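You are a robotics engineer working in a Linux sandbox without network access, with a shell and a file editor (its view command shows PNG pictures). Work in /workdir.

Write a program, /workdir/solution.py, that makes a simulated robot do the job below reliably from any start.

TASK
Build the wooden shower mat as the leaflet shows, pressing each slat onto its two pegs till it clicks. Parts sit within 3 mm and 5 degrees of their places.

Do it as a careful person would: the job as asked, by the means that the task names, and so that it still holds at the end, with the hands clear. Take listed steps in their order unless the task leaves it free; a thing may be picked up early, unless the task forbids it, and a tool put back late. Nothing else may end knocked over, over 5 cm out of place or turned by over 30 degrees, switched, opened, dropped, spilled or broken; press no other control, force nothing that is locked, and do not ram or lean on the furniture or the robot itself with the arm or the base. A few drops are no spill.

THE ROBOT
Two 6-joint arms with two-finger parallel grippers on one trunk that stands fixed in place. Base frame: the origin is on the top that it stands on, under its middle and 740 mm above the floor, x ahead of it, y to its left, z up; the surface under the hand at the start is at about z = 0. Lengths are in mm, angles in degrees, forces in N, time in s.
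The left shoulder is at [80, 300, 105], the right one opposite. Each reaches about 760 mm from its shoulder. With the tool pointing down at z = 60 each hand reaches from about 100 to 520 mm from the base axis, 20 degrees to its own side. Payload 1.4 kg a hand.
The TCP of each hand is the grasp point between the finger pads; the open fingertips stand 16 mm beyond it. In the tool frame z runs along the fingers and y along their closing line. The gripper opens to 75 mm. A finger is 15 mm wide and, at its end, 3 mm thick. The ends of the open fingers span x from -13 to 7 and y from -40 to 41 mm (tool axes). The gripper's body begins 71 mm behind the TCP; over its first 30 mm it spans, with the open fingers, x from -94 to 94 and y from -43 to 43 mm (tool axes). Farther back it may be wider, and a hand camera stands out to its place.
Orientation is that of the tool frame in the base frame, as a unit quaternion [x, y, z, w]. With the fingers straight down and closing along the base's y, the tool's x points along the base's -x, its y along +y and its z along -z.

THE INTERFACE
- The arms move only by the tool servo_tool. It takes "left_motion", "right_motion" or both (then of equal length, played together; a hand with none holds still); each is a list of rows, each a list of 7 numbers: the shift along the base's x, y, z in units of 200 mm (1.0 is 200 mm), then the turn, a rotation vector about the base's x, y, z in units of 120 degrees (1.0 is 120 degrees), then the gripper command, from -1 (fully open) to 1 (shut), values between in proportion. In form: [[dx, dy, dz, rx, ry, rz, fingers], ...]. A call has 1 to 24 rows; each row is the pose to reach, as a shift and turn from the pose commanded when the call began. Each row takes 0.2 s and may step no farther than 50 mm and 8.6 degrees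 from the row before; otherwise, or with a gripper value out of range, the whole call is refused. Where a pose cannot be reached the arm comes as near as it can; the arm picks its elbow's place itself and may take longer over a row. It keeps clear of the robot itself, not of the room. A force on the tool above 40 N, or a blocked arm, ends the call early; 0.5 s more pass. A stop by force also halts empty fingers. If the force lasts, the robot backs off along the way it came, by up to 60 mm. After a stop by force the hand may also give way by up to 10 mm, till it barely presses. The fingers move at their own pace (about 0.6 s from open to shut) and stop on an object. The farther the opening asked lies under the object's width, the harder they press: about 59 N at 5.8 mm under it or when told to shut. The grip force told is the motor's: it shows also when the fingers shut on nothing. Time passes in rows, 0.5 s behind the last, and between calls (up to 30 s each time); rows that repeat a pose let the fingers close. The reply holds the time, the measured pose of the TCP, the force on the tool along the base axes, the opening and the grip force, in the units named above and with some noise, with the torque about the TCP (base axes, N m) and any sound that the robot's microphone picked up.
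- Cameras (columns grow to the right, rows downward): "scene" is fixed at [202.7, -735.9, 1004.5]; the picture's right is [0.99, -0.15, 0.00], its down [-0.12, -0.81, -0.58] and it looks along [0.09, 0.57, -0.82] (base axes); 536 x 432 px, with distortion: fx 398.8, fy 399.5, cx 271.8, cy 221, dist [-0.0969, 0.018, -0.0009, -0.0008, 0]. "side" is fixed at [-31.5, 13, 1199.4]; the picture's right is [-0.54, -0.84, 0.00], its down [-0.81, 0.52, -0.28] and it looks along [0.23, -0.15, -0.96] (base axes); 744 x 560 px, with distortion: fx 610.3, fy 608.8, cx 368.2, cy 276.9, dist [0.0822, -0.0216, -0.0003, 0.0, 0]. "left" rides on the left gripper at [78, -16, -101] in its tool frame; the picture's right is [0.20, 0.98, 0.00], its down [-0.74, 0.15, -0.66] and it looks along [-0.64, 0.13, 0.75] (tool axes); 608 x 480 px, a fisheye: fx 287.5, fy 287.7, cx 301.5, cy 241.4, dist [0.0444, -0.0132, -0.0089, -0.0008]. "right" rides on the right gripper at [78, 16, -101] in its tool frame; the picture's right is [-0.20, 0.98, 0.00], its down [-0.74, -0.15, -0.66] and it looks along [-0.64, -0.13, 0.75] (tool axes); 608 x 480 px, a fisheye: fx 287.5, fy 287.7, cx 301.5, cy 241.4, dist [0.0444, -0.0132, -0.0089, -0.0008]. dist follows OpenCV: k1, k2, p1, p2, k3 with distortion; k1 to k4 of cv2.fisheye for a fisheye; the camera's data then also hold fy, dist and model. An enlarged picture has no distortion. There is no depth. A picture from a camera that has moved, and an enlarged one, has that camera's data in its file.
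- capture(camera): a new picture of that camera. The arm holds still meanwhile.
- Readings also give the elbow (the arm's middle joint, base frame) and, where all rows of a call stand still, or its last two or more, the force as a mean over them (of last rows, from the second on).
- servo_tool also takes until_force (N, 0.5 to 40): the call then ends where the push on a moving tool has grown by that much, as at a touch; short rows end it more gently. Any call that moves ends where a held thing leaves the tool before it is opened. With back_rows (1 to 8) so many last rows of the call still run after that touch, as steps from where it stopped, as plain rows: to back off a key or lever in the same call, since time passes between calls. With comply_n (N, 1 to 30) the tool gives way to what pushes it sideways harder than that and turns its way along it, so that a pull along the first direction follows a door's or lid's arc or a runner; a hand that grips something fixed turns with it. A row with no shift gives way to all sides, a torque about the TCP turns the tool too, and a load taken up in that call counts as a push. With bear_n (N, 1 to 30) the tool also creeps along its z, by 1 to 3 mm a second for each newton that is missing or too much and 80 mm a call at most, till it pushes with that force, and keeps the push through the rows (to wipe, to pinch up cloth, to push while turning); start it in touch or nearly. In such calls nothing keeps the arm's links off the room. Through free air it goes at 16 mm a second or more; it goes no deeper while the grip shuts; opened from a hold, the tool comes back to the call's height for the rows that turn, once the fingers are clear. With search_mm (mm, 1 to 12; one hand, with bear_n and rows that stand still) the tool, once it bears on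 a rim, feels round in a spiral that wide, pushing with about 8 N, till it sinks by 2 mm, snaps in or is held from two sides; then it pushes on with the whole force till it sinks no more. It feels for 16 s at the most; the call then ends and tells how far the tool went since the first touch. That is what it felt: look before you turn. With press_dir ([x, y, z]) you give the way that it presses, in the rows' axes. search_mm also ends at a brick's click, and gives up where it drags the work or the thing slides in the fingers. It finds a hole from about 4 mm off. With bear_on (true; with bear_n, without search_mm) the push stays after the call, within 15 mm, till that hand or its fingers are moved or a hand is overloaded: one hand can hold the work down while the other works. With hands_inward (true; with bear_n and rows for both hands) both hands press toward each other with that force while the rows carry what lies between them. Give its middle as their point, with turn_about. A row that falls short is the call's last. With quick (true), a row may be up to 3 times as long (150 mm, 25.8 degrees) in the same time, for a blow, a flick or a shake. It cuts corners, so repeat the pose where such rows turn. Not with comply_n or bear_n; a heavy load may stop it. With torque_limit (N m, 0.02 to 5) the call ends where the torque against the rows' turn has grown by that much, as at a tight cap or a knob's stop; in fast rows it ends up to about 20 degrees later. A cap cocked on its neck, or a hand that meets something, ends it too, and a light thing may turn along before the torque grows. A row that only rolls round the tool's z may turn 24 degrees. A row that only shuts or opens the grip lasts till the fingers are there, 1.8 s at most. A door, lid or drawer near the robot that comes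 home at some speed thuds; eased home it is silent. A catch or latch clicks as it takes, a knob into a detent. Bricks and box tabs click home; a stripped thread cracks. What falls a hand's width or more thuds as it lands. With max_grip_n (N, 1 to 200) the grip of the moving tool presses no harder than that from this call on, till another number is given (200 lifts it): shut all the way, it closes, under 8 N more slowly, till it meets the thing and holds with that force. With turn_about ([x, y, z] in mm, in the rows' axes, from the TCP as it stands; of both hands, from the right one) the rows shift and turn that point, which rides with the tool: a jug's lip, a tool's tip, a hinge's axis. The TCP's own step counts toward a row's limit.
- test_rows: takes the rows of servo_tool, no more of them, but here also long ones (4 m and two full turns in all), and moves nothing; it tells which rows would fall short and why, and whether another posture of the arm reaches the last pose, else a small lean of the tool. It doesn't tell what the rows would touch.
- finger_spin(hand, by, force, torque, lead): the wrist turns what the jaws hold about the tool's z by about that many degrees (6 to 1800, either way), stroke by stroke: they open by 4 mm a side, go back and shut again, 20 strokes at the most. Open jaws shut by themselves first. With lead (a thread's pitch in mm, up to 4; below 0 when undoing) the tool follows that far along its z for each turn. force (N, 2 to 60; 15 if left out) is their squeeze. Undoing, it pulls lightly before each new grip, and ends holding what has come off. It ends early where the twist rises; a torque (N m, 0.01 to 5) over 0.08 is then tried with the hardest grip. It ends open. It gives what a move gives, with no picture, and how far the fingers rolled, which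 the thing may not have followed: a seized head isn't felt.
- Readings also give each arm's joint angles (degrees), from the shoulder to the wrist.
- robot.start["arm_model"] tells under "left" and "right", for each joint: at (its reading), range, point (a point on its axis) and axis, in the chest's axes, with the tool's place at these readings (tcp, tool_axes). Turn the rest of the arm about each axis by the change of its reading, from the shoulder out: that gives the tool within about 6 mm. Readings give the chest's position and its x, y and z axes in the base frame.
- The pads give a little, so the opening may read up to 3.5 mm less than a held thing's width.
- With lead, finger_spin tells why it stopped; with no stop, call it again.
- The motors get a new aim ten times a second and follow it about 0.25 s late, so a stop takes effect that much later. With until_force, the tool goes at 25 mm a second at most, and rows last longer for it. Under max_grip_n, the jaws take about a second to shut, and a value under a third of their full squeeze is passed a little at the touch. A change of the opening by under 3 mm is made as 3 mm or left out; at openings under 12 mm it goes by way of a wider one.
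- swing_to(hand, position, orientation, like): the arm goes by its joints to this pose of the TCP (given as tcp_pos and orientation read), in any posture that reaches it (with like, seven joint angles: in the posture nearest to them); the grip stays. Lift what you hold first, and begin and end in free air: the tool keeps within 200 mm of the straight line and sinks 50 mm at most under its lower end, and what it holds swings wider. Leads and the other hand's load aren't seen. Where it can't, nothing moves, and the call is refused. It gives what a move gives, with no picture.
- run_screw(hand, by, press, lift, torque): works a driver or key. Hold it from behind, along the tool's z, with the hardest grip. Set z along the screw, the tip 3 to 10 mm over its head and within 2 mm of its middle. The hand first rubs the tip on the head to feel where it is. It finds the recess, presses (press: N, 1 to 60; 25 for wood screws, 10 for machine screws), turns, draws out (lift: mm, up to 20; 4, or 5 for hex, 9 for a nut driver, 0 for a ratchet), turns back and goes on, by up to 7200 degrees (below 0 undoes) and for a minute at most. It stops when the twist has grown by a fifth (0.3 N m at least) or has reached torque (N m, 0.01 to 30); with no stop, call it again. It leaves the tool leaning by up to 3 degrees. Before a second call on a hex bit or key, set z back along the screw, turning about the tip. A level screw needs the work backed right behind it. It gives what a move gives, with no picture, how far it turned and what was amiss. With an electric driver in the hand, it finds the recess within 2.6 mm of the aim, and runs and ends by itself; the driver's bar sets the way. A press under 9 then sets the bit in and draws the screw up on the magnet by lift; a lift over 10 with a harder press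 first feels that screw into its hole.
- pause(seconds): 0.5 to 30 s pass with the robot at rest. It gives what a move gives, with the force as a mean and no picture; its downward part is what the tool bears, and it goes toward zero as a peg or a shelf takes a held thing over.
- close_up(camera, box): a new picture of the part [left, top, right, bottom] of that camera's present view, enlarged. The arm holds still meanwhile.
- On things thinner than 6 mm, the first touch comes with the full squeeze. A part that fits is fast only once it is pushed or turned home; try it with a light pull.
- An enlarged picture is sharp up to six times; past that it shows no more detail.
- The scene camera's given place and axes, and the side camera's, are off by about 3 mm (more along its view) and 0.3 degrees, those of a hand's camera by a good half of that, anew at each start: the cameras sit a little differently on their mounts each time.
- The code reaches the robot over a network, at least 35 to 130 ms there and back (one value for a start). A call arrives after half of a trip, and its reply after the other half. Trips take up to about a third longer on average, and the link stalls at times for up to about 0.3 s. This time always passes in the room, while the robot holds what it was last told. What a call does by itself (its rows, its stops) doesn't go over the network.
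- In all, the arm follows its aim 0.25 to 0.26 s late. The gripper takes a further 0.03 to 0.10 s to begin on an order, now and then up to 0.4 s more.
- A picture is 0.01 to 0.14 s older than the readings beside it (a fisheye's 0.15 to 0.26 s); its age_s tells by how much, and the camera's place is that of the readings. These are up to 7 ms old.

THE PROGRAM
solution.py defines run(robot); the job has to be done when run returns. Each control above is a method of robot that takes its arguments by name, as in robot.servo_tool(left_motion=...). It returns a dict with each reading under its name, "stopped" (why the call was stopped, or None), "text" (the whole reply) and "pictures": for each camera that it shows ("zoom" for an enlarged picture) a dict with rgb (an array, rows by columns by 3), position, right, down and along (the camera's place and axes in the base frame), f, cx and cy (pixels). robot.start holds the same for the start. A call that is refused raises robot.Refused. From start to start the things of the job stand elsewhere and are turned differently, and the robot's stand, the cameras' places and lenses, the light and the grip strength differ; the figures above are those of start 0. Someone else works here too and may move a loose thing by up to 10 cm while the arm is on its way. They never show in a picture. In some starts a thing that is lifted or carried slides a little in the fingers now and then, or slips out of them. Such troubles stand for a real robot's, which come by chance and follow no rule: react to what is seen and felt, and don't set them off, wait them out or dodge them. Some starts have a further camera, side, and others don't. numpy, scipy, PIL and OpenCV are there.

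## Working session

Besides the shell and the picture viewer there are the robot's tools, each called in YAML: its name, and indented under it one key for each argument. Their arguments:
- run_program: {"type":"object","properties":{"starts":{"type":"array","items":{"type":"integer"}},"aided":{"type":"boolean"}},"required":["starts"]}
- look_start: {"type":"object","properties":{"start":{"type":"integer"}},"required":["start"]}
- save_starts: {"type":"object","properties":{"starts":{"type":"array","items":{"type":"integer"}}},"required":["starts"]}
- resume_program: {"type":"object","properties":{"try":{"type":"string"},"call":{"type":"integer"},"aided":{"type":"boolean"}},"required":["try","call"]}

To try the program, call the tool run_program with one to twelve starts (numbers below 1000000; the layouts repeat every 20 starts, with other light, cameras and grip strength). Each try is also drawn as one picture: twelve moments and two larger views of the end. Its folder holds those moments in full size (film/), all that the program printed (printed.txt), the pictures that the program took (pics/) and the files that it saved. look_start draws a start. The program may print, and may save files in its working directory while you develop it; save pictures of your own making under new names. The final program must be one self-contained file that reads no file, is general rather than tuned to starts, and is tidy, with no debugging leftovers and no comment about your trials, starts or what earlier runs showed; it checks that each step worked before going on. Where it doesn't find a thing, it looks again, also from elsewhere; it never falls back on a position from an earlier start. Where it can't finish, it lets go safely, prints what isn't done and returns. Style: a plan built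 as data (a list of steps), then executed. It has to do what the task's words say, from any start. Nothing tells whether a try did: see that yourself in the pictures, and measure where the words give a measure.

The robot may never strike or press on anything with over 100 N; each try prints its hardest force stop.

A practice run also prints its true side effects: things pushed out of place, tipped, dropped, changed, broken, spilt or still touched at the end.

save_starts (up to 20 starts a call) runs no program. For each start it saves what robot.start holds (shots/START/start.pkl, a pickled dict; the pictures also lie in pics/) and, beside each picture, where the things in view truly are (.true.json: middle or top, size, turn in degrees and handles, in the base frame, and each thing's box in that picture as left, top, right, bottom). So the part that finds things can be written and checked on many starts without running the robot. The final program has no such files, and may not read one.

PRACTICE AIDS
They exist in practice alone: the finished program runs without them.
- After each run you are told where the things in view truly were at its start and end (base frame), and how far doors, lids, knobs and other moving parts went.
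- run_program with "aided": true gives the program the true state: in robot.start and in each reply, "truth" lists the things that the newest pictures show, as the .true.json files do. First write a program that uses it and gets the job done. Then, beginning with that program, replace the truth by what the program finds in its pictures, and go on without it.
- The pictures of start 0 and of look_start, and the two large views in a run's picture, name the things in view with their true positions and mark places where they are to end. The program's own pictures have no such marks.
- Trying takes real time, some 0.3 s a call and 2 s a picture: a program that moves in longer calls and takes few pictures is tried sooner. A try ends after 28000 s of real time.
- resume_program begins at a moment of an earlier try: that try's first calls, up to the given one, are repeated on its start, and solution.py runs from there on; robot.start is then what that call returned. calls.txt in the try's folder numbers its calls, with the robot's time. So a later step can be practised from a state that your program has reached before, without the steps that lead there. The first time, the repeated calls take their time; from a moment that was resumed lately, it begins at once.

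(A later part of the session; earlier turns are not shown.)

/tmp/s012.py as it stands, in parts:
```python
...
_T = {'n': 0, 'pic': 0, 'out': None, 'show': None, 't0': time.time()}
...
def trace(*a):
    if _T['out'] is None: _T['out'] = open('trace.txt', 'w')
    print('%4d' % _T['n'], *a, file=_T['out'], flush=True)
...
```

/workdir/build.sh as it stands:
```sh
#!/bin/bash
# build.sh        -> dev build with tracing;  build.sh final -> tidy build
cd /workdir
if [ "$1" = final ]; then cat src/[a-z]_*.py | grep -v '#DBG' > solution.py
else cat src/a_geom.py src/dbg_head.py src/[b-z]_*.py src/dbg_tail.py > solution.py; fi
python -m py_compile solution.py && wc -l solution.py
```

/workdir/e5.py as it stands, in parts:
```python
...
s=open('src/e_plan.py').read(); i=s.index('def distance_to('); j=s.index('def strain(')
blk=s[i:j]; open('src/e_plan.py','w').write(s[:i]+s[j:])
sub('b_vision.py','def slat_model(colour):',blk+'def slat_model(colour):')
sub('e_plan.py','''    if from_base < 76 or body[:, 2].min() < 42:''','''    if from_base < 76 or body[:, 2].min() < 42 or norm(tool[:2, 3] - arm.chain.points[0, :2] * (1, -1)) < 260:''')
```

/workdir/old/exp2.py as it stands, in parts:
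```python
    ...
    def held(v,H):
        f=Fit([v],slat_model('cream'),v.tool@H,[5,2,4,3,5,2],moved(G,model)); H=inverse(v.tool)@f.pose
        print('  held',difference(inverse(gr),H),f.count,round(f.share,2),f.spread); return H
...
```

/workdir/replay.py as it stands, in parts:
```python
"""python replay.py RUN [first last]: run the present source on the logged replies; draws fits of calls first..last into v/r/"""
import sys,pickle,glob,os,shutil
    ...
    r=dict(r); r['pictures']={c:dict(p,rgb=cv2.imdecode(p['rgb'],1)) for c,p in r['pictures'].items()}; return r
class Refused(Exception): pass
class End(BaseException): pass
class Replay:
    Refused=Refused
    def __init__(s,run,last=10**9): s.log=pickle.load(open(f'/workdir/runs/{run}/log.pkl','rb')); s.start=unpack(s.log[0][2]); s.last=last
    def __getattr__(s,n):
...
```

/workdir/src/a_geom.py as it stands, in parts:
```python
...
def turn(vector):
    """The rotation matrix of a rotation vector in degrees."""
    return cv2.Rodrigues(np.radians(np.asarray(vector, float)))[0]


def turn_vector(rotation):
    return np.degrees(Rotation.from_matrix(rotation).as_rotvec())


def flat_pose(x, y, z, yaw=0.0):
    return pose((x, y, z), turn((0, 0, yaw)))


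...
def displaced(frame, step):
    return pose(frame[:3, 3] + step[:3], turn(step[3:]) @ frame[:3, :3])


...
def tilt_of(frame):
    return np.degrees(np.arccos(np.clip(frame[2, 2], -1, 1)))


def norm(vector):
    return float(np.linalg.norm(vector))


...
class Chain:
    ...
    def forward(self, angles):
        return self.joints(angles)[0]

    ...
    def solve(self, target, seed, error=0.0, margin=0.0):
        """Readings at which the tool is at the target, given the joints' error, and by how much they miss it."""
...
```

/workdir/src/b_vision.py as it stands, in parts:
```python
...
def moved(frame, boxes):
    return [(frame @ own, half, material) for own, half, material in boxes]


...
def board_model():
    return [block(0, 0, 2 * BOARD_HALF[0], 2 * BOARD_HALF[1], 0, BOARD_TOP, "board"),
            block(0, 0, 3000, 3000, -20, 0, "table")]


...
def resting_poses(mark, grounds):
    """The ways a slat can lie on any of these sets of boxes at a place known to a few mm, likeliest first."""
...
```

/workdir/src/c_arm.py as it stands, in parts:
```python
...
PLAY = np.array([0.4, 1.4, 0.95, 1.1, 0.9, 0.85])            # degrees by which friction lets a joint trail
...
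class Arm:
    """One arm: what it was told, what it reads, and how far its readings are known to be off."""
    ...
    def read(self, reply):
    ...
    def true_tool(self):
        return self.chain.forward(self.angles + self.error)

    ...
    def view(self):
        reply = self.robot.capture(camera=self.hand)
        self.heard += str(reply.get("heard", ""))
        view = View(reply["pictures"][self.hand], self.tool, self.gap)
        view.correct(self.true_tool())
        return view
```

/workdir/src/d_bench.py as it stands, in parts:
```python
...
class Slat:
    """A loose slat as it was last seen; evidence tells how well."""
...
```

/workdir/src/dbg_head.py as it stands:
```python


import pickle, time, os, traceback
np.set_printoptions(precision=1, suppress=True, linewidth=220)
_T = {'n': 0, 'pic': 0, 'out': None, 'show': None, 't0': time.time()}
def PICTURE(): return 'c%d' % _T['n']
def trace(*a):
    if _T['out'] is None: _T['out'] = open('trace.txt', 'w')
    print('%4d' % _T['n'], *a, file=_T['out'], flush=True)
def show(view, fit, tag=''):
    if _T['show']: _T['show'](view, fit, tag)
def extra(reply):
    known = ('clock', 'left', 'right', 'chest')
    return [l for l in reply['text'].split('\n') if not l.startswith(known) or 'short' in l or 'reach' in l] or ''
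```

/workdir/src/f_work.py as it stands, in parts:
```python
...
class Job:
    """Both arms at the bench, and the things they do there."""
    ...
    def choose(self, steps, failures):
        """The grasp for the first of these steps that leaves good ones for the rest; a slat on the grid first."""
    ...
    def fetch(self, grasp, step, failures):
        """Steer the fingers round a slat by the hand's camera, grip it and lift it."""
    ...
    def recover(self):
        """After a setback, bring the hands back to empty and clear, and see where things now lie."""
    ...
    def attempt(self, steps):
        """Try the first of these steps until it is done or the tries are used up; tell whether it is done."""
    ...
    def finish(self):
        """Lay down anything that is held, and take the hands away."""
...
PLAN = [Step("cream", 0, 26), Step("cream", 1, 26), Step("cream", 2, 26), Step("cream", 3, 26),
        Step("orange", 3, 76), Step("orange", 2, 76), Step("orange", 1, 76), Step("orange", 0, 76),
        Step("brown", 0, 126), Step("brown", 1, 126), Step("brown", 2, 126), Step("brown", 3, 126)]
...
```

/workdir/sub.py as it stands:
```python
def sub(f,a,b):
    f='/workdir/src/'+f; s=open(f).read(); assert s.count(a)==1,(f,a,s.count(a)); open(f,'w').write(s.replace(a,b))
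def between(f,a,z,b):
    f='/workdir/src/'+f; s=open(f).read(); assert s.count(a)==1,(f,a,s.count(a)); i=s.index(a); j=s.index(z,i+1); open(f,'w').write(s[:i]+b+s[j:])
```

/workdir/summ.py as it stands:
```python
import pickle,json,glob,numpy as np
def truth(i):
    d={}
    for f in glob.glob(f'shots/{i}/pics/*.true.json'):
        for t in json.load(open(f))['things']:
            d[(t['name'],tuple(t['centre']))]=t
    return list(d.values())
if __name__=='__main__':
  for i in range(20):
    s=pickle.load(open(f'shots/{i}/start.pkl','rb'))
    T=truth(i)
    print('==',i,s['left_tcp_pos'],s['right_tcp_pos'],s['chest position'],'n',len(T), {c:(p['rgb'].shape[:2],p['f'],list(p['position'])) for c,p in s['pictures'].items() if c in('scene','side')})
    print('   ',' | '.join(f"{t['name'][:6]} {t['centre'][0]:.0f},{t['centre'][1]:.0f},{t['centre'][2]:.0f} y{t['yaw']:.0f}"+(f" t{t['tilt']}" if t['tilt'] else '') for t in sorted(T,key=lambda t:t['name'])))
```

```bash
cd /workdir; cat > src/dbg_tail.py <<'E'


class Rec:
    def __init__(s, robot):
        s.robot = robot; s.file = open('log.pkl', 'wb'); s.start = robot.start; s.Refused = robot.Refused
        s.put(('start', {}, s.pack(robot.start)))
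    def put(s, item): pickle.dump(item, s.file); s.file.flush()
    def pack(s, r):
        r = dict(r); r['pictures'] = {c: dict(p, rgb=cv2.imencode('.png', p['rgb'], [cv2.IMWRITE_PNG_COMPRESSION, 1])[1]) for c, p in r['pictures'].items()}
        return r
    def __getattr__(s, n):
        def f(**k):
            _T['n'] += 1
            t = time.time()
            try: r = getattr(s.robot, n)(**k)
            except s.Refused as e:
                s.put((n, k, str(e))); raise
            _T[n] = np.add(_T.get(n, 0), (1, time.time() - t))
            s.put((n, k, s.pack(r))); return r
        return f
_run = run
def run(robot):
    robot = Rec(robot)
    trace('cwd', os.getcwd())
    try: _run(robot)
    finally:
        trace('real', round(time.time() - _T['t0']), 'cpu', round(time.process_time()), {k: _T.get(k) for k in ('servo_tool', 'capture', 'close_up')})
E
python - <<'E'
from sub import sub
sub('replay.py',"s.log=pickle.load(open(f'/workdir/runs/{run}/log.pkl','rb'));","s.log=load(run);")
sub('replay.py',"class Refused(Exception): pass","""def load(run):
    f=open(f'/workdir/runs/{run}/log.pkl','rb'); L=[]
    try:
        while True: L.append(pickle.load(f))
    except EOFError: pass
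    return L[0] if isinstance(L[0],list) else L
class Refused(Exception): pass""")
E
./build.sh; python replay.py 012_start9; tail -20 v/replay.txt | cut -c1-250
```

```text
1541 solution.py
diverged at 3: servo_tool / close_up
   1   send left 23 cmd-q [-0.2 -1.5  1.1  0.5  0.9 -0.7] F [3.7, 6.9, 2.7] gap 75.0  
   2   send left 5 cmd-q [-0.   0.  -0.1 -0.1 -0.1 -0. ] F [3.6, 7.9, 3.0] gap 75.0  
Traceback (most recent call last):
  File "<stdin>", line 2, in <module>
  File "/workdir/sub.py", line 2, in sub
    f='/workdir/src/'+f; s=open(f).read(); assert s.count(a)==1,(f,a,s.count(a)); open(f,'w').write(s.replace(a,b))
                           ~~~~^^^
FileNotFoundError: [Errno 2] No such file or directory: '/workdir/src/replay.py'
```

```bash
cd /workdir; python - <<'E'
from sub import sub
sub('../replay.py',"s.log=pickle.load(open(f'/workdir/runs/{run}/log.pkl','rb'));","s.log=load(run);")
sub('../replay.py',"class Refused(Exception): pass","""def load(run):
    f=open(f'/workdir/runs/{run}/log.pkl','rb'); L=[]
    try:
        while True: L.append(pickle.load(f))
    except EOFError: pass
    return L[0] if isinstance(L[0],list) else L
class Refused(Exception): pass""")
E
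cat > t20.py <<'E'
"""mock run: ideal kinematics with friction, crude rendering by ray casting"""
import sys,pickle,glob,os
for f in ['src/a_geom.py','src/dbg_head.py']+sorted(glob.glob('src/[b-z]_*.py')): exec(compile(open('/workdir/'+f).read(),f,'exec'))
from summ import truth
_T['out']=open('v/mock.txt','w')
i=int(sys.argv[1]); st=pickle.load(open(f'shots/{i}/start.pkl','rb'))
class Refused(Exception): pass
class Mock:
    Refused=Refused
    def __init__(s):
        s.start=st; s.A={h:Arm(s,h) for h in('left','right')}; s.cmd={h:a.tool for h,a in s.A.items()}; s.q={h:a.angles for h,a in s.A.items()}; s.gap={h:75. for h in s.A}
    def servo_tool(s,**k):
        _T['n']+=1
        (h,rows),=[(n[:-7],v) for n,v in k.items()]; C=s.A[h].chain; prev=np.zeros(6); c0=s.cmd[h]; assert 1<=len(rows)<=24
        for r in rows:
            d=np.array(r[:6])*(200,200,200,120,120,120)
            assert norm(d[:3]-prev[:3])<=50 and norm(turn_vector(turn(d[3:])@turn(prev[3:]).T))<=8.6,(d,prev); prev=d
            s.cmd[h]=displaced(c0,d); qc=C.solve(s.cmd[h],s.q[h],margin=-5)[0]
            s.q[h]=np.clip(s.q[h],qc-PLAY,qc+PLAY); s.gap[h]=37.5*(1-r[6])
        if s.gap[h]<1: s.gap[h]=39.
        r={'stopped':None,'text':'','pictures':{}}
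        for h in s.A:
            T=s.A[h].chain.forward(s.q[h]); a=np.array(st[h+'_joint angles']); a[s.A[h].chain.used]=s.q[h]
            r.update({h+'_tcp_pos':T[:3,3],h+'_orientation':Rotation.from_matrix(T[:3,:3]).as_quat(),h+'_finger_gap':s.gap[h],h+'_ft_force':[0,0,0],h+'_joint angles':a})
        return r
R=Mock(); J=Job(R); B=J.bench; T=truth(i)
B.grid=flat_pose(*[t for t in T if 'grid' in t['name']][0]['centre'][:2],0)
for t in T:
    if 'slat' in t['name']:
        P=resting_poses(flat_pose(*t['centre'],t['yaw']),[moved(B.grid,board_model())])
        B.loose.append(Slat(t['name'].split()[0],min(P,key=lambda p:abs(tilt_of(p)-t['tilt'])),100))
class V: pass
def look(arm,doubt=4,unsure=()):
    v=V(); v.tool=arm.true_tool(); return v,True
J.look=look; J.survey=lambda:None; J.look_round=lambda *a:None; J.track=lambda *a:None
J.measure=lambda arm,view:view.tool@arm.held.pose
J.inspect=lambda arm,c,p:Slat(c,p,100)
ob=Arm.bear
def bear(s,a,f,pace=6.):
    ob(s,a,f,pace)
    if f>=24: s.heard+='snap'
Arm.bear=bear
for k in range(2):
    print(J.attempt(PLAN[k:4]),_T['n'])
a=J.arms[0]; a.adrift=True; J.recover(); print(_T['n'])
g=J.choose(PLAN[2:4],collections.Counter()); J.fetch(g,PLAN[2],collections.Counter()); J.recover(); J.finish(); print(_T['n'])
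E
python t20.py 9; cut -c1-200 v/mock.txt | head -70
```

```text
True 32
True 51
56
73
   1   send left 23 cmd-q [-0.4 -1.4  0.9 -0.1  0.9 -0.9] F [0, 0, 0] gap 75.0  ['']
   2   send left 5 cmd-q [0. 0. 0. 0. 0. 0.] F [0, 0, 0] gap 75.0  ['']
   3   send right 23 cmd-q [-0.4 -1.4  0.9 -1.1  0.9 -0.9] F [0, 0, 0] gap 75.0  ['']
   4   send right 5 cmd-q [0. 0. 0. 0. 0. 0.] F [0, 0, 0] gap 75.0  ['']
   5   send left 24 cmd-q [ 0.4  1.4 -1.  -1.1  0.1  0.8] F [0, 0, 0] gap 75.0  ['']
   6   send left 8 cmd-q [ 0.4  1.4 -1.  -1.1  0.1  0.8] F [0, 0, 0] gap 75.0  ['']
   7   send left 24 cmd-q [-0.4 -1.4  0.9  1.1 -0.  -0.9] F [0, 0, 0] gap 75.0  ['']
   8   send left 8 cmd-q [-0.4 -1.4  0.9  1.1 -0.  -0.9] F [0, 0, 0] gap 75.0  ['']
   9   send left 5 cmd-q [0. 0. 0. 0. 0. 0.] F [0, 0, 0] gap 75.0  ['']
  10   send right 24 cmd-q [ 0.4  1.4 -1.  -1.1  0.9  0.8] F [0, 0, 0] gap 75.0  ['']
  11   send right 8 cmd-q [ 0.4  1.4 -1.  -1.1  0.9  0.8] F [0, 0, 0] gap 75.0  ['']
  12   send right 24 cmd-q [-0.4 -1.4  0.9  1.1  0.5 -0.9] F [0, 0, 0] gap 75.0  ['']
  13   send right 8 cmd-q [-0.4 -1.4  0.9  1.1  0.6 -0.8] F [0, 0, 0] gap 75.0  ['']
  14   send right 5 cmd-q [0. 0. 0. 0. 0. 0.] F [0, 0, 0] gap 75.0  ['']
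  15   send left 16 cmd-q [ 0.4  1.4 -0.9  1.1 -0.9 -0.8] F [0, 0, 0] gap 75.0  ['']
  15 grasp left (0, 15) 58 1.1 [457.  448.   16.7] middle []
  16   send left 5 cmd-q [0. 0. 0. 0. 0. 0.] F [0, 0, 0] gap 58.0  ['']
  17   send left 12 cmd-q [-0.   0.   0.9 -1.1 -0.  -0. ] F [0, 0, 0] gap 58.0  ['']
  17     step [ 0.   0.   8.8 -9.1  0.   0. ] short [ 0.  0. -0.  0.  0.  0.] miss [-0.2 -0.1  0.   0.1 -0.3  0. ] sag [ 0.  0. -0.  0.  0.  0.] play [0.4 1.4 0.9 1.1 0.9 0.8]
  17 at 20 [ 0.2  0.  -0.  -0.1  0.3 -0.1]
  18   send left 8 cmd-q [-0.   0.   0.9 -1.1 -0.  -0. ] F [0, 0, 0] gap 58.0  ['']
  18     step [ 0.  -0.   4.5 -5.3  0.   0. ] short [ 0.  0.  0. -0.  0.  0.] miss [-0.3 -0.1  0.1  0.5 -0.9  0. ] sag [ 0.  0. -0. -0.  0.  0.] play [0.4 1.4 0.9 1.1 0.9 0.8]
  18 at 0 [ 0.3  0.1  0.1 -0.3  0.9 -0.2]
  19   send left 5 cmd-q [0. 0. 0. 0. 0. 0.] F [0, 0, 0] gap 39.0  ['']
  20   send left 7 cmd-q [-0.  -0.  -1.   1.1  0.   0. ] F [0, 0, 0] gap 39.0  ['']
  20     step [ 0.   0.  -5.7  6.6  0.   0. ] short [ 0.  0. -0.  0.  0.  0.] miss [-0.1 -0.  -0.  -0.4  0.8 -0. ] sag [ 0.  0. -0.  0.  0.  0.] play [0.4 1.4 1.  1.1 0.9 0.8]
  21   send left 20 cmd-q [ 0.4  1.4 -0.9  1.1  0.9  0.8] F [0, 0, 0] gap 39.0  ['']
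  22   send left 7 cmd-q [ 0.   0.   0.9 -1.1  0.   0. ] F [0, 0, 0] gap 39.0  ['']
  22     step [ 0.   0.   5.4 -5.1  0.   0. ] short [ 0.  0. -0.  0.  0.  0.] miss [ 0.2 -0.1  0.1  0.2  0.3 -0. ] sag [ 0.  0. -0.  0.  0.  0.] play [0.4 1.4 1.  1.1 0.9 0.8]
  23   send left 6 cmd-q [ 0.   0.   0.9 -1.1  0.   0. ] F [0, 0, 0] gap 39.0  ['']
  23     step [ 0.  -0.   2.2 -2.4  0.   0. ] short [ 0.  0.  0. -0.  0.  0.] miss [ 0.3 -0.2  0.   0.5  0.7 -0. ] sag [ 0.  0. -0.  0.  0.  0.] play [0.4 1.4 1.  1.1 0.9 0.8]
  23 steer 14 [ 0.1 -0.1 -0.   0.5  0.7 -0. ]
  24   send left 11 cmd-q [-0.   1.4  0.  -0.  -0.  -0. ] F [0, 0, 0] gap 39.0  ['']
  24 on pegs [ 2.5 -1.8 -9.1 -1.9 -2.6 -0. ] 
  25   send left 6 cmd-q [ 0.   0.5  0.9 -1.1 -0.1  0. ] F [0, 0, 0] gap 39.0  ['']
  26   send left 4 cmd-q [ 0.   1.4  0.9 -0.7 -0.2  0. ] F [0, 0, 0] gap 39.0  ['']
  27   send left 4 cmd-q [ 0.   1.4  0.9 -0.2 -0.2  0. ] F [0, 0, 0] gap 39.0  ['']
  28   send left 4 cmd-q [ 0.   1.4  0.9  0.2 -0.3  0. ] F [0, 0, 0] gap 39.0  ['']
  28 pressed 28 0 snap
  29   send left 9 cmd-q [ 0.  -1.4 -1.  -1.1  0.   0. ] F [0, 0, 0] gap 39.0  ['']
  30   send left 5 cmd-q [0. 0. 0. 0. 0. 0.] F [0, 0, 0] gap 46.0  ['']
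  31   send left 10 cmd-q [-0.  -1.4 -1.  -0.  -0.  -0. ] F [0, 0, 0] gap 46.0  ['']
  31     step [ 0.  -2.9 -1.7  0.   0.   0. ] short [ 0.  0. -0.  0.  0.  0.] miss [ 0.1 -0.1 -0.2 -0.7 -0.9 -0. ] sag [ 0.  0. -0.  0.  0.  0.] play [0.4 1.4 1.  1.1 0.9 0.8]
  32   send left 5 cmd-q [-0.   1.4 -0.9  1.1 -0.  -0. ] F [0, 0, 0] gap 46.0  ['']
  32     step [  0.    1.9 -10.8  10.1   0.    0. ] short [0. 0. 0. 0. 0. 0.] miss [ 0. -0.  0. -0. -0. -0.] sag [ 0.  0. -0.  0.  0.  0.] play [0.4 1.4 1.  1.1 0.9 0.8]
  33   send left 15 cmd-q [-0.4 -1.4  0.9 -1.1 -0.9 -0.8] F [0, 0, 0] gap 46.0  ['']
  33 grasp left (0, 15) 58 1.2 [509. 369.  20.] middle [0.]
  34   send left 5 cmd-q [0. 0. 0. 0. 0. 0.] F [0, 0, 0] gap 58.0  ['']
  35   send left 10 cmd-q [-0.   0.   0.9 -1.1 -0.  -0. ] F [0, 0, 0] gap 58.0  ['']
  35     step [ 0.   0.   6.4 -6.5  0.   0. ] short [0. 0. 0. 0. 0. 0.] miss [-0.1 -0.  -0.   0.  -0.1  0. ] sag [ 0.  0. -0.  0.  0.  0.] play [0.4 1.4 1.  1.1 0.9 0.8]
  35 at 20 [ 0.1  0.  -0.  -0.   0.1  0. ]
  36   send left 8 cmd-q [-0.   0.   0.9 -1.1 -0.  -0. ] F [0, 0, 0] gap 58.0  ['']
  36     step [ 0.   0.   4.6 -5.1  0.   0. ] short [ 0.  0.  0. -0.  0.  0.] miss [-0.2 -0.   0.1  0.1 -0.6  0. ] sag [ 0.  0. -0.  0.  0.  0.] play [0.4 1.4 1.  1.1 0.9 0.8]
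  36 at 0 [ 0.2  0.1  0.1 -0.2  0.6  0. ]
  37   send left 5 cmd-q [0. 0. 0. 0. 0. 0.] F [0, 0, 0] gap 39.0  ['']
  38   send left 7 cmd-q [ 0.   0.  -1.   1.1  0.   0. ] F [0, 0, 0] gap 39.0  ['']
  38     step [ 0.  -0.  -5.8  6.4  0.   0. ] short [0. 0. 0. 0. 0. 0.] miss [-0.1 -0.  -0.  -0.1  0.6  0. ] sag [ 0.  0. -0.  0.  0.  0.] play [0.4 1.4 1.  1.1 0.9 0.8]
  39   send left 24 cmd-q [ 0.4 -1.4  0.9  1.1 -0.9 -0.8] F [0, 0, 0] gap 39.0  ['']
  40   send left 3 cmd-q [ 0.4 -1.4  0.9  1.1 -0.9 -0.8] F [0, 0, 0] gap 39.0  ['']
  41   send left 7 cmd-q [-0.   0.   0.9 -1.1 -0.  -0. ] F [0, 0, 0] gap 39.0  ['']
  41     step [ 0.   0.   5.5 -6.4  0.   0. ] short [ 0.  0. -0.  0.  0.  0.] miss [-0.2  0.1  0.1 -0.5 -0.7 -0. ] sag [ 0.  0. -0.  0.  0.  0.] play [0.4 1.4 1.  1.1 0.9 0.8]
  42   send left 6 cmd-q [ 0.   1.4 -0.  -1.1  0.   0. ] F [0, 0, 0] gap 39.0  ['']
  42     step [ 0.   1.7  0.  -0.6  0.   0. ] short [ 0. -0.  0.  0.  0.  0.] miss [ 0.1 -0.1  0.3  0.7  0.9 -0. ] sag [ 0.  0. -0.  0.  0.  0.] play [0.4 1.4 1.  1.1 0.9 0.8]
  42 steer 14 [-0.1  0.1  0.3  0.7  0.9 -0. ]
  43   send left 10 cmd-q [ 0.   1.4 -0.   0.   0.   0. ] F [0, 0, 0] gap 39.0  ['']
  43 on pegs [ 2.   2.6 -4.7  2.8 -2.1 -0. ] 
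  44   send left 5 cmd-q [-0.  -0.   0.9 -1.1  0.1  0. ] F [0, 0, 0] gap 39.0  ['']
  45   send left 3 cmd-q [-0.   0.9  0.9 -0.8  0.2  0. ] F [0, 0, 0] gap 39.0  ['']
  46   send left 3 cmd-q [-0.   1.4  0.9 -0.5  0.2  0. ] F [0, 0, 0] gap 39.0  ['']
  47   send left 3 cmd-q [-0.   1.4  0.9 -0.2  0.3  0. ] F [0, 0, 0] gap 39.0  ['']
```

```bash
cd /workdir; ./build.sh; cp -r src old/src4
```

```text
1541 solution.py
```

run_program:
  starts: [29,35,38,32,22,20]

```text
start 29: the program ran to its end; ended at 759 s after 462 calls; force stops 0; side effects: none; picture: runs/013_start29/film.png
truly, at the start (base frame, mm): cream slat middle [457.0, 448.0, 17.0], turned -169.0 degrees; cream slat middle [290.0, -286.0, 20.0], turned 0.0 degrees; cream slat middle [509.0, 369.0, 20.0], turned 174.0 degrees; cream slat middle [453.0, -210.0, 20.0], turned 0.0 degrees; orange slat middle [255.0, 440.0, 19.0], turned 149.0 degrees; orange slat middle [300.0, -195.0, 20.0], turned -178.0 degrees; orange slat middle [453.0, 296.0, 20.0], turned 0.0 degrees; orange slat middle [233.0, -441.0, 15.0], turned -7.0 degrees; brown slat middle [195.0, 251.0, 19.0], turned -166.0 degrees; brown slat middle [385.0, -438.0, 18.0], turned 108.0 degrees; brown slat middle [453.0, 220.0, 20.0], turned 0.0 degrees; brown slat middle [531.0, -308.0, 20.0], turned 40.0 degrees; drainage grid middle [370.0, 5.0, 20.0], turned -90.0 degrees; shower mat kit board middle [370.0, 5.0, 10.0], turned -90.0 degrees; leaflet middle [640.0, 5.0, 133.0], turned -90.0 degrees
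truly, at the end (base frame, mm): cream slat middle [344.0, 81.0, 27.0], turned 90.0 degrees; cream slat middle [294.0, -21.0, 27.0], turned 0.0 degrees; cream slat middle [446.0, 31.0, 27.0], turned -180.0 degrees; cream slat middle [396.0, -71.0, 27.0], turned 90.0 degrees; orange slat middle [446.0, 81.0, 27.0], turned -180.0 degrees; orange slat middle [446.0, -71.0, 27.0], turned -89.0 degrees; orange slat middle [294.0, 81.0, 27.0], turned -90.0 degrees; orange slat middle [294.0, -71.0, 27.0], turned 0.0 degrees; brown slat middle [294.0, -121.0, 27.0], turned 0.0 degrees; brown slat middle [244.0, 81.0, 27.0], turned -90.0 degrees; brown slat middle [445.0, 131.0, 27.0], turned 1.0 degrees; brown slat middle [496.0, -70.0, 27.0], turned 91.0 degrees
All twelve slats clicked home.

start 35: the program ran to its end; ended at 166 s after 78 calls; force stops 0; side effects: none; picture: runs/013_start35/film.png
truly, at the start (base frame, mm): cream slat middle [290.0, 320.0, 20.0], turned 0.0 degrees; cream slat middle [235.0, -180.0, 20.0], turned 13.0 degrees; cream slat middle [522.0, 532.0, 20.0], turned 100.0 degrees; cream slat middle [453.0, -110.0, 20.0], turned 0.0 degrees; orange slat middle [289.0, 501.0, 20.0], turned 46.0 degrees; orange slat middle [290.0, -110.0, 20.0], turned 0.0 degrees; orange slat middle [529.0, 401.0, 20.0], turned 175.0 degrees; orange slat middle [491.0, -260.0, 20.0], turned 163.0 degrees; brown slat middle [290.0, 396.0, 20.0], turned 0.0 degrees; brown slat middle [316.0, -287.0, 20.0], turned 18.0 degrees; brown slat middle [453.0, 320.0, 20.0], turned 0.0 degrees; brown slat middle [453.0, -186.0, 20.0], turned 0.0 degrees; drainage grid middle [370.0, 105.0, 20.0], turned -90.0 degrees; shower mat kit board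 middle [370.0, 105.0, 10.0], turned -90.0 degrees; leaflet middle [640.0, 105.0, 133.0], turned -90.0 degrees
truly, at the end (base frame, mm): cream slat middle [446.0, 131.0, 27.0], turned 0.0 degrees; cream slat middle [235.0, -180.0, 20.0], turned 13.0 degrees; cream slat middle [522.0, 532.0, 20.0], turned 100.0 degrees; cream slat middle [453.0, -110.0, 20.0], turned 0.0 degrees; orange slat middle [289.0, 501.0, 20.0], turned 46.0 degrees; orange slat middle [290.0, -110.0, 20.0], turned 0.0 degrees; orange slat middle [529.0, 401.0, 20.0], turned 175.0 degrees; orange slat middle [491.0, -260.0, 20.0], turned 163.0 degrees; brown slat middle [290.0, 396.0, 20.0], turned 0.0 degrees; brown slat middle [316.0, -287.0, 20.0], turned 18.0 degrees; brown slat middle [453.0, 320.0, 20.0], turned 0.0 degrees; brown slat middle [453.0, -186.0, 20.0], turned 0.0 degrees
cream slat, near left: the slat is not where it was seen
cream slat, near left: the slat is not where it was seen
cream slat, near left: no cream slat is within reach
cream slat, near left: no cream slat is within reach
cream slat, near left: no cream slat is within reach
cream slat, near left: no cream slat is within reach
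cream slat, near left: no cream slat is within reach
cream slat, near left: no cream slat is within reach
cream slat, near left: no cream slat is within reach
cream slat, near left: no cream slat is within reach
Not done: cream slat, near left; cream slat, near right; cream slat, far right; orange slat, far right; orange slat, near right; orange slat, near left; orange slat, far left; brown slat, far left; brown slat, near left; brown slat, near right; brown slat, far right

start 38: the program ran to its end; ended at 800 s after 487 calls; force stops 0; side effects: none; picture: runs/013_start38/film.png
truly, at the start (base frame, mm): cream slat middle [290.0, 220.0, 20.0], turned 0.0 degrees; cream slat middle [290.0, -286.0, 20.0], turned 0.0 degrees; cream slat middle [413.0, 363.0, 20.0], turned -175.0 degrees; cream slat middle [453.0, -210.0, 20.0], turned 0.0 degrees; orange slat middle [201.0, 403.0, 19.0], turned -176.0 degrees; orange slat middle [475.0, -282.0, 20.0], turned 172.0 degrees; orange slat middle [453.0, 296.0, 20.0], turned 0.0 degrees; orange slat middle [453.0, -362.0, 20.0], turned 0.0 degrees; brown slat middle [290.0, 296.0, 20.0], turned 0.0 degrees; brown slat middle [212.0, -195.0, 20.0], turned 174.0 degrees; brown slat middle [453.0, 220.0, 20.0], turned 0.0 degrees; brown slat middle [407.0, -430.0, 18.0], turned -6.0 degrees; drainage grid middle [370.0, 5.0, 20.0], turned -90.0 degrees; shower mat kit board middle [370.0, 5.0, 10.0], turned -90.0 degrees; leaflet middle [643.0, -25.0, 133.0], turned -90.0 degrees; new tape roll middle [460.0, -330.0, -244.0], turned -90.0 degrees
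truly, at the end (base frame, mm): cream slat middle [343.0, 82.0, 27.0], turned -90.0 degrees; cream slat middle [293.0, -20.0, 27.0], turned 0.0 degrees; cream slat middle [445.0, 32.0, 27.0], turned -180.0 degrees; cream slat middle [395.0, -70.0, 27.0], turned 90.0 degrees; orange slat middle [293.0, 82.0, 27.0], turned 90.0 degrees; orange slat middle [293.0, -70.0, 27.0], turned 180.0 degrees; orange slat middle [445.0, 82.0, 27.0], turned 0.0 degrees; orange slat middle [445.0, -70.0, 27.0], turned 90.0 degrees; brown slat middle [243.0, 82.0, 27.0], turned -90.0 degrees; brown slat middle [495.0, -70.0, 27.0], turned 90.0 degrees; brown slat middle [445.0, 132.0, 27.0], turned 0.0 degrees; brown slat middle [294.0, -120.0, 27.0], turned 0.0 degrees
All twelve slats clicked home.

start 32: the program ran to its end; ended at 698 s after 442 calls; force stops 0; side effects: none; picture: runs/013_start32/film.png
truly, at the start (base frame, mm): cream slat middle [240.0, 220.0, 20.0], turned 0.0 degrees; cream slat middle [240.0, -286.0, 20.0], turned 0.0 degrees; cream slat middle [403.0, 372.0, 20.0], turned 0.0 degrees; cream slat middle [403.0, -210.0, 20.0], turned 0.0 degrees; orange slat middle [237.0, 401.0, 20.0], turned -83.0 degrees; orange slat middle [240.0, -210.0, 20.0], turned 0.0 degrees; orange slat middle [403.0, 296.0, 20.0], turned 0.0 degrees; orange slat middle [411.0, -436.0, 18.0], turned 73.0 degrees; brown slat middle [389.0, 444.0, 17.0], turned 0.0 degrees; brown slat middle [288.0, -408.0, 20.0], turned -90.0 degrees; brown slat middle [403.0, 220.0, 20.0], turned 0.0 degrees; brown slat middle [430.0, -297.0, 20.0], turned 1.0 degrees; drainage grid middle [320.0, 5.0, 20.0], turned -90.0 degrees; shower mat kit board middle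 [320.0, 5.0, 10.0], turned -90.0 degrees; leaflet middle [590.0, 5.0, 133.0], turned -90.0 degrees
truly, at the end (base frame, mm): cream slat middle [293.0, 82.0, 27.0], turned -90.0 degrees; cream slat middle [243.0, -20.0, 27.0], turned 0.0 degrees; cream slat middle [395.0, 32.0, 27.0], turned 0.0 degrees; cream slat middle [345.0, -70.0, 27.0], turned 90.0 degrees; orange slat middle [243.0, 82.0, 27.0], turned 90.0 degrees; orange slat middle [243.0, -70.0, 27.0], turned 0.0 degrees; orange slat middle [395.0, 82.0, 28.0], turned 0.0 degrees; orange slat middle [395.0, -70.0, 27.0], turned -90.0 degrees; brown slat middle [193.0, 82.0, 27.0], turned -90.0 degrees; brown slat middle [243.0, -120.0, 27.0], turned 0.0 degrees; brown slat middle [395.0, 132.0, 27.0], turned 1.0 degrees; brown slat middle [445.0, -70.0, 27.0], turned 90.0 degrees
All twelve slats clicked home.

start 22: the program ran to its end; ended at 725 s after 480 calls; force stops 0; side effects: none; picture: runs/013_start22/film.png
truly, at the start (base frame, mm): cream slat middle [290.0, 220.0, 20.0], turned 0.0 degrees; cream slat middle [349.0, -392.0, 20.0], turned -80.0 degrees; cream slat middle [515.0, 450.0, 18.0], turned 47.0 degrees; cream slat middle [453.0, -210.0, 20.0], turned 0.0 degrees; orange slat middle [361.0, 417.0, 20.0], turned -9.0 degrees; orange slat middle [290.0, -210.0, 20.0], turned 0.0 degrees; orange slat middle [453.0, 296.0, 20.0], turned 0.0 degrees; orange slat middle [536.0, -405.0, 20.0], turned -174.0 degrees; brown slat middle [214.0, 326.0, 20.0], turned -128.0 degrees; brown slat middle [227.0, -424.0, 20.0], turned 163.0 degrees; brown slat middle [453.0, 220.0, 20.0], turned 0.0 degrees; brown slat middle [453.0, -286.0, 20.0], turned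 0.0 degrees; drainage grid middle [370.0, 5.0, 20.0], turned -90.0 degrees; shower mat kit board middle [370.0, 5.0, 10.0], turned -90.0 degrees; leaflet middle [650.0, 45.0, 133.0], turned -90.0 degrees
truly, at the end (base frame, mm): cream slat middle [343.0, 82.0, 27.0], turned -90.0 degrees; cream slat middle [293.0, -20.0, 27.0], turned 0.0 degrees; cream slat middle [445.0, 32.0, 27.0], turned 0.0 degrees; cream slat middle [395.0, -70.0, 27.0], turned 90.0 degrees; orange slat middle [445.0, 82.0, 27.0], turned 0.0 degrees; orange slat middle [293.0, -70.0, 27.0], turned 0.0 degrees; orange slat middle [293.0, 82.0, 27.0], turned -90.0 degrees; orange slat middle [445.0, -70.0, 27.0], turned -90.0 degrees; brown slat middle [243.0, 82.0, 27.0], turned 90.0 degrees; brown slat middle [293.0, -120.0, 27.0], turned -180.0 degrees; brown slat middle [445.0, 132.0, 27.0], turned 1.0 degrees; brown slat middle [495.0, -70.0, 27.0], turned 90.0 degrees
All twelve slats clicked home.

start 20: the program ran to its end; ended at 1069 s after 732 calls; force stops 0; side effects: none; picture: runs/013_start20/film.png
truly, at the start (base frame, mm): cream slat middle [252.0, 167.0, 20.0], turned -14.0 degrees; cream slat middle [290.0, -336.0, 20.0], turned 0.0 degrees; cream slat middle [460.0, 378.0, 20.0], turned 31.0 degrees; cream slat middle [453.0, -260.0, 20.0], turned 0.0 degrees; orange slat middle [248.0, 352.0, 20.0], turned -131.0 degrees; orange slat middle [220.0, -240.0, 20.0], turned 171.0 degrees; orange slat middle [498.0, 277.0, 20.0], turned -178.0 degrees; orange slat middle [519.0, -506.0, 14.0], turned 30.0 degrees; brown slat middle [290.0, 246.0, 20.0], turned 0.0 degrees; brown slat middle [213.0, -481.0, 18.0], turned 173.0 degrees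; brown slat middle [453.0, 170.0, 20.0], turned 0.0 degrees; brown slat middle [429.0, -370.0, 20.0], turned -105.0 degrees; drainage grid middle [370.0, -45.0, 20.0], turned -90.0 degrees; shower mat kit board middle [370.0, -45.0, 10.0], turned -90.0 degrees; leaflet middle [642.0, -65.0, 133.0], turned -90.0 degrees
truly, at the end (base frame, mm): cream slat middle [344.0, 31.0, 27.0], turned -90.0 degrees; cream slat middle [395.0, -121.0, 27.0], turned 90.0 degrees; cream slat middle [293.0, -71.0, 27.0], turned 0.0 degrees; cream slat middle [446.0, -19.0, 27.0], turned 0.0 degrees; orange slat middle [294.0, 31.0, 27.0], turned 90.0 degrees; orange slat middle [445.0, -121.0, 27.0], turned -90.0 degrees; orange slat middle [446.0, 31.0, 27.0], turned -180.0 degrees; orange slat middle [293.0, -121.0, 27.0], turned 0.0 degrees; brown slat middle [244.0, 31.0, 27.0], turned -90.0 degrees; brown slat middle [495.0, -122.0, 27.0], turned -90.0 degrees; brown slat middle [446.0, 81.0, 27.0], turned 0.0 degrees; brown slat middle [293.0, -171.0, 27.0], turned 0.0 degrees; tape strip middle [439.0, 810.0, 97.0], its own corners [[417.0, 797.0, 124.0], [438.0, 785.0, 124.0], [460.0, 822.0, 69.0], [439.0, 834.0, 69.0]], 73% lying open
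orange slat, far right: the slat did not go onto its pegs
orange slat, far right: the slat did not go onto its pegs
All twelve slats clicked home.
```

```bash
cd /workdir; ./tr.sh 013_start29 013_start35 013_start38 013_start32 013_start22 013_start20 | cut -c1-220
```

```text
== 013_start29
24 l(0,15)58 ag 2.1 1.7 0.3 P(-0,1,2) F24 18 snap I(0.99,0.7,1.2) cre 0
63 l(0,15)52 ag NP75 1.2 0.1 P(-0,0,2) F28 21 snap I(1.0,0.1,0.0) cre 1
99 r(0,0)58 ag 2.1 0.4 P(-0,0,1) F20 15 snap I(1.0,0.2,-0.1) cre 2
129 r(0,8)58 ag 1.6 0.7 P(-0,-0,3) F20 12 snap I(0.93,0.4,0.9) cre 3
166 r(0,8)58 ag 0.8 P(0,0,1) F16 16 snap I(0.99,0.4,0.9) ora 3
193 r(0,0)58 ag 0.7 P(-1,-1,3) F28 19 snap I(0.98,0.6,1.1) ora 2
229 l(0,8)58 ag 1.7 0.3 P(-3,0,8) 1.5 2.0 0.9 P(-1,0,2) F24 19 snap I(0.94,0.1,1.2) ora 1
282 l(0,15)58 ag 1.7 1.0 P(-0,1,2) F28 20 snap I(0.93,0.8,1.9) ora 0
315 l(0,15)58 ag 0.9 P(1,-1,3) F16 15 snap I(0.98,0.4,-0.0) bro 0
343 r(13,15)58 ag 2.0 1.5 1.7 0.4 P(1,-1,2) F16 16 snap I(0.97,1.2,0.5) bro 1
385 l(26,-23)58 ag 1.3 0.2 P(-0,0,2) F28 21 snap I(0.92,0.5,1.8) bro 2
426 r(0,22)58 ag 1.7 0.4 P(0,1,3) F16 16 snap I(0.9,0.5,-0.6) bro 3
 462 real 1417 cpu 64 {'servo_tool': array([ 342. , 1202.5]), 'capture': array([114. , 139.2]), 'close_up': array([6. , 6.9])}
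== 013_start35
24 l(0,8)58 ag 0.8 P(0,-0,2) F20 17 snap I(0.86,0.4,0.2) cre 0
 NP53 !! 53 the slat is not where it was seen
 NP56 NP59 !! 59 the slat is not where it was seen
 NP62 !! 62 no cream slat is within reach
 NP64 !! 64 no cream slat is within reach
 NP66 !! 66 no cream slat is within reach
 NP68 !! 68 no cream slat is within reach
 NP70 !! 70 no cream slat is within reach
 NP72 !! 72 no cream slat is within reach
 NP74 !! 74 no cream slat is within reach
 NP76 !! 76 no cream slat is within reach
 78 real 272 cpu 44 {'servo_tool': array([ 51. , 195.1]), 'capture': array([21. , 25.9]), 'close_up': array([6. , 6.7])}
== 013_start38
52 l(0,15)58 agg 7.1 0.8 P(-0,-0,3) F24 17 snap I(0.86,1.1,1.7) cre 0
87 l(0,8)58 ag 0.7 P(0,-0,2) F24 19 snap I(0.98,0.1,0.1) cre 1
121 r(0,0)58 ag 1.8 0.6 P(-1,0,1) F16 12 snap I(0.99,0.3,0.5) cre 2
156 r(0,8)58 ag 1.6 1.5 0.2 P(0,0,2) F16 14 snap I(0.85,0.3,0.5) cre 3
193 r(0,15)58 ag 2.1 0.8 P(0,0,2) F16 15 snap I(0.99,0.4,0.6) ora 3
226 r(0,8)58 ag 0.4 P(0,-0,2) F24 17 snap I(0.98,1.0,2.0) ora 2
260 l(26,-8)58 ag 1.1 P(0,0,3) F24 21 snap I(0.97,0.2,1.8) ora 1
292 l(0,8)58 ag 10.5 0.6 P(-0,-1,3) F28 22 snap I(0.94,1.4,4.1) ora 0
328 l(0,8)58 ag H338(110,0.98:6,-1,-1) H340(94,0.91:0,2,4) 7.5 1.1 P(-1,-0,2) F24 22 snap I(0.9,0.9,1.1) bro 0
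364 l(0,0)58 ag 2.7 2.4 1.7 1.3 P(1,1,3) F16 14 snap I(0.95,0.4,0.2) bro 1
406 r(0,8)58 ag 1.0 P(-1,1,3) F28 22 snap I(0.92,0.6,2.5) bro 2
438 r(13,-15)58 ag 1.2 H461(78,0.98:7,-2,-4) 6.4 H464(102,0.94:-5,3,2) 4.0 2.3 P(-2,-1,9) 0.8 P(2,-1,1) F28 20 snap I(0.98,1.6,-1.9) bro 3
 487 real 1462 cpu 106 {'servo_tool': array([ 356. , 1198.5]), 'capture': array([119. , 142.6]), 'close_up': array([12. , 14.5])}
== 013_start32
24 l(0,8)58 ag 0.6 P(-0,-0,2) F16 18 snap I(0.99,0.3,0.3) cre 0
55 l(13,0)58 ag 1.7 0.6 P(-0,-0,2) F20 16 snap I(1.0,0.1,-0.6) cre 1
92 r(13,-8)58 aag 2.3 1.7 0.6 P(-0,-0,1) F16 15 snap I(0.98,0.1,-0.2) cre 2
132 r(0,8)58 ag 1.1 P(0,0,2) F28 21 snap I(0.87,0.3,0.4) cre 3
166 r(-13,8)58 aag 1.8 0.7 P(-0,-0,1) F20 11 snap I(0.99,0.4,0.7) ora 3
207 r(13,0)58 ag 1.6 1.0 P(-0,0,2) F24 18 snap I(0.91,0.4,0.9) ora 2
247 l(0,0)58 ag 2.6 0.4 P(-0,-0,1) F20 18 snap I(0.98,0.2,-0.2) ora 1
280 l(0,8)58 ag 0.9 P(0,-1,2) F16 10 snap I(0.97,0.7,2.4) ora 0
309 l(0,8)58 ag 1.0 P(-0,0,2) F16 16 popsnap I(0.95,0.1,1.6) bro 0
339 l(0,8)52 ag NP349 0.5 H360(99,0.91:-0,-4,-3) P(0,0,6) H362(104,0.88:2,3,3) P(1,0,2) F12 10 snap I(0.86,0.9,-0.0) bro 1
372 r(0,0)58 ag H385(112,0.97:0,3,-1) 1.3 1.2 1.4 1.5 P(2,1,3) F28 22 snap I(0.94,1.1,2.4) bro 2
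407 r(0,8)58 ag 2.6 0.7 P(1,1,0) F24 16 snap I(0.96,0.5,-0.3) bro 3
 442 real 1253 cpu 56 {'servo_tool': array([ 325. , 1066.3]), 'capture': array([111. , 120.2]), 'close_up': array([6., 6.])}
== 013_start22
24 l(0,15)58 aagg NP44 1.2 1.1 P(0,-0,1) F16 17 snap I(1.0,0.4,0.4) cre 0
65 l(0,0)58 ag 0.9 P(0,-0,1) F28 23 snap I(1.0,0.5,-0.8) cre 1
98 r(0,8)58 ag H117(111,0.97:0,4,-1) 1.5 0.5 P(0,-0,1) F16 15 snap I(1.0,0.4,0.1) cre 2
130 r(0,8)58 ag 1.6 1.0 P(-0,0,3) F20 15 snap I(0.95,0.4,0.7) cre 3
162 r(-13,22)58 ag NP173 1.7 0.5 P(0,0,2) F28 20 snap I(0.96,0.5,1.0) ora 3
201 r(0,0)58 ag 2.6 0.3 P(-1,0,1) F16 13 snap I(0.97,0.6,0.4) ora 2
236 l(0,8)58 ag 1.8 1.6 1.4 1.4 P(-0,0,2) F28 20 snap I(0.97,0.3,0.2) ora 1
280 l(0,8)58 ag 1.6 1.3 1.0 P(0,0,2) F20 10 snap I(0.98,0.6,1.7) ora 0
317 l(0,8)58 ag 2.8 1.3 0.8 P(-0,0,2) F24 20 snap I(0.98,0.2,1.6) bro 0
357 l(26,-15)58 ag NP367 H377(55,0.59:-0,-1,0) 1.2 H379(85,0.88:0,-4,-2) P(-0,0,12) H382(76,0.75:0,-0,0) 1.5 0.1 P(0,-1,5) F28 21 snap I(0.93,0.7,2.9) bro 1
401 r(13,0)58 ag 3.0 0.9 P(1,0,2) F16 11 snap I(0.97,0.5,1.9) bro 2
432 r(0,22)58 ag 3.1 0.7 H458(100,0.83:9,-6,-2) P(-1,3,8) P(-1,3,8) 1.8 0.5 P(0,-0,-0) F16 10 snap I(0.89,0.7,-0.9) bro 3
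 480 real 1380 cpu 60 {'servo_tool': array([ 353. , 1166.2]), 'capture': array([121. , 142.9]), 'close_up': array([6. , 6.4])}
== 013_start20
21 r(0,15)58 ag 2.4 0.8 P(0,0,1) F20 14 snap I(1.0,0.4,-0.4) cre 0
57 l(0,0)58 ag 1.1 P(0,0,1) F16 18 snap I(1.0,0.4,-0.9) cre 1
87 l(0,8)58 ag 2.2 0.9 P(-0,0,1) F16 18 snap I(1.0,0.0,-0.6) cre 2
122 r(0,0)58 ag 2.1 0.9 P(0,-0,1) F20 16 snap I(0.99,0.2,0.4) cre 3
156 r(26,-23)58 ag 2.0 H179(100,0.92:4,-1,-2) 4.3 2.0 1.9 P(4,-2,11) 3.9 1.2 0.7 P(0,-2,16) 1.6 0.8 P(2,-1,10) 1.4 2.4 1.1 P(-2,-4,16) 1.2 2.1 2.1 2.3 P(3,-0,8) P(3,-0,6) 0.3 P(3,-1,6) P(3,-1,6) !! 274 the slat did not g
 H277(122,1.0:-4,3,2) 3.5 I(1.0,3.5,-1.1)290 r(26,-8)58 ag 2.7 H315(62,0.94:7,-3,-3) 6.2 0.6 0.8 P(-0,-1,15) 0.5 P(-1,-1,16) 1.3 0.9 P(1,-1,15) 2.5 1.8 1.6 1.1 P(-1,-1,14) 1.7 1.3 0.9 P(-0,-0,14) 2.2 1.8 1.3 0.9 P(0,-3,1
 H416(105,0.99:-10,4,5) 9.7 0.5 I(1.0,2.3,0.4)428 r(0,8)58 ag 1.9 1.8 2.1 1.0 P(-0,0,1) F24 20 snap I(1.0,0.4,-0.0) ora 3
472 r(0,0)58 ag 2.1 0.2 P(-1,0,2) F16 14 snap I(0.96,0.6,0.7) ora 2
504 l(13,0)58 ag H517(91,0.99:1,6,-9) 0.5 P(-1,0,1) F20 17 snap I(0.98,0.2,-0.0) ora 1
536 l(0,15)58 ag 1.7 0.9 P(1,-1,9) 0.3 P(1,-1,4) F24 20 snap I(0.91,0.9,2.1) ora 0
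580 l(0,8)58 aag 3.0 0.4 P(0,-0,-0) F12 13 snap I(0.96,0.5,2.0) bro 0
617 l(0,0)58 aag 1.6 1.7 0.9 P(0,0,3) F16 16 snap I(0.88,0.2,-0.4) bro 1
661 r(0,0)58 ag 2.6 1.1 P(1,-0,2) F16 14 snap I(0.89,0.8,1.3) bro 2
696 r(0,15)52 ag 1.8 0.8 P(-0,0,4) F24 16 snap I(0.97,0.6,-0.6) bro 3
 732 real 2285 cpu 72 {'servo_tool': array([ 545. , 1996.9]), 'capture': array([181. , 205.5]), 'close_up': array([6., 6.])}
```

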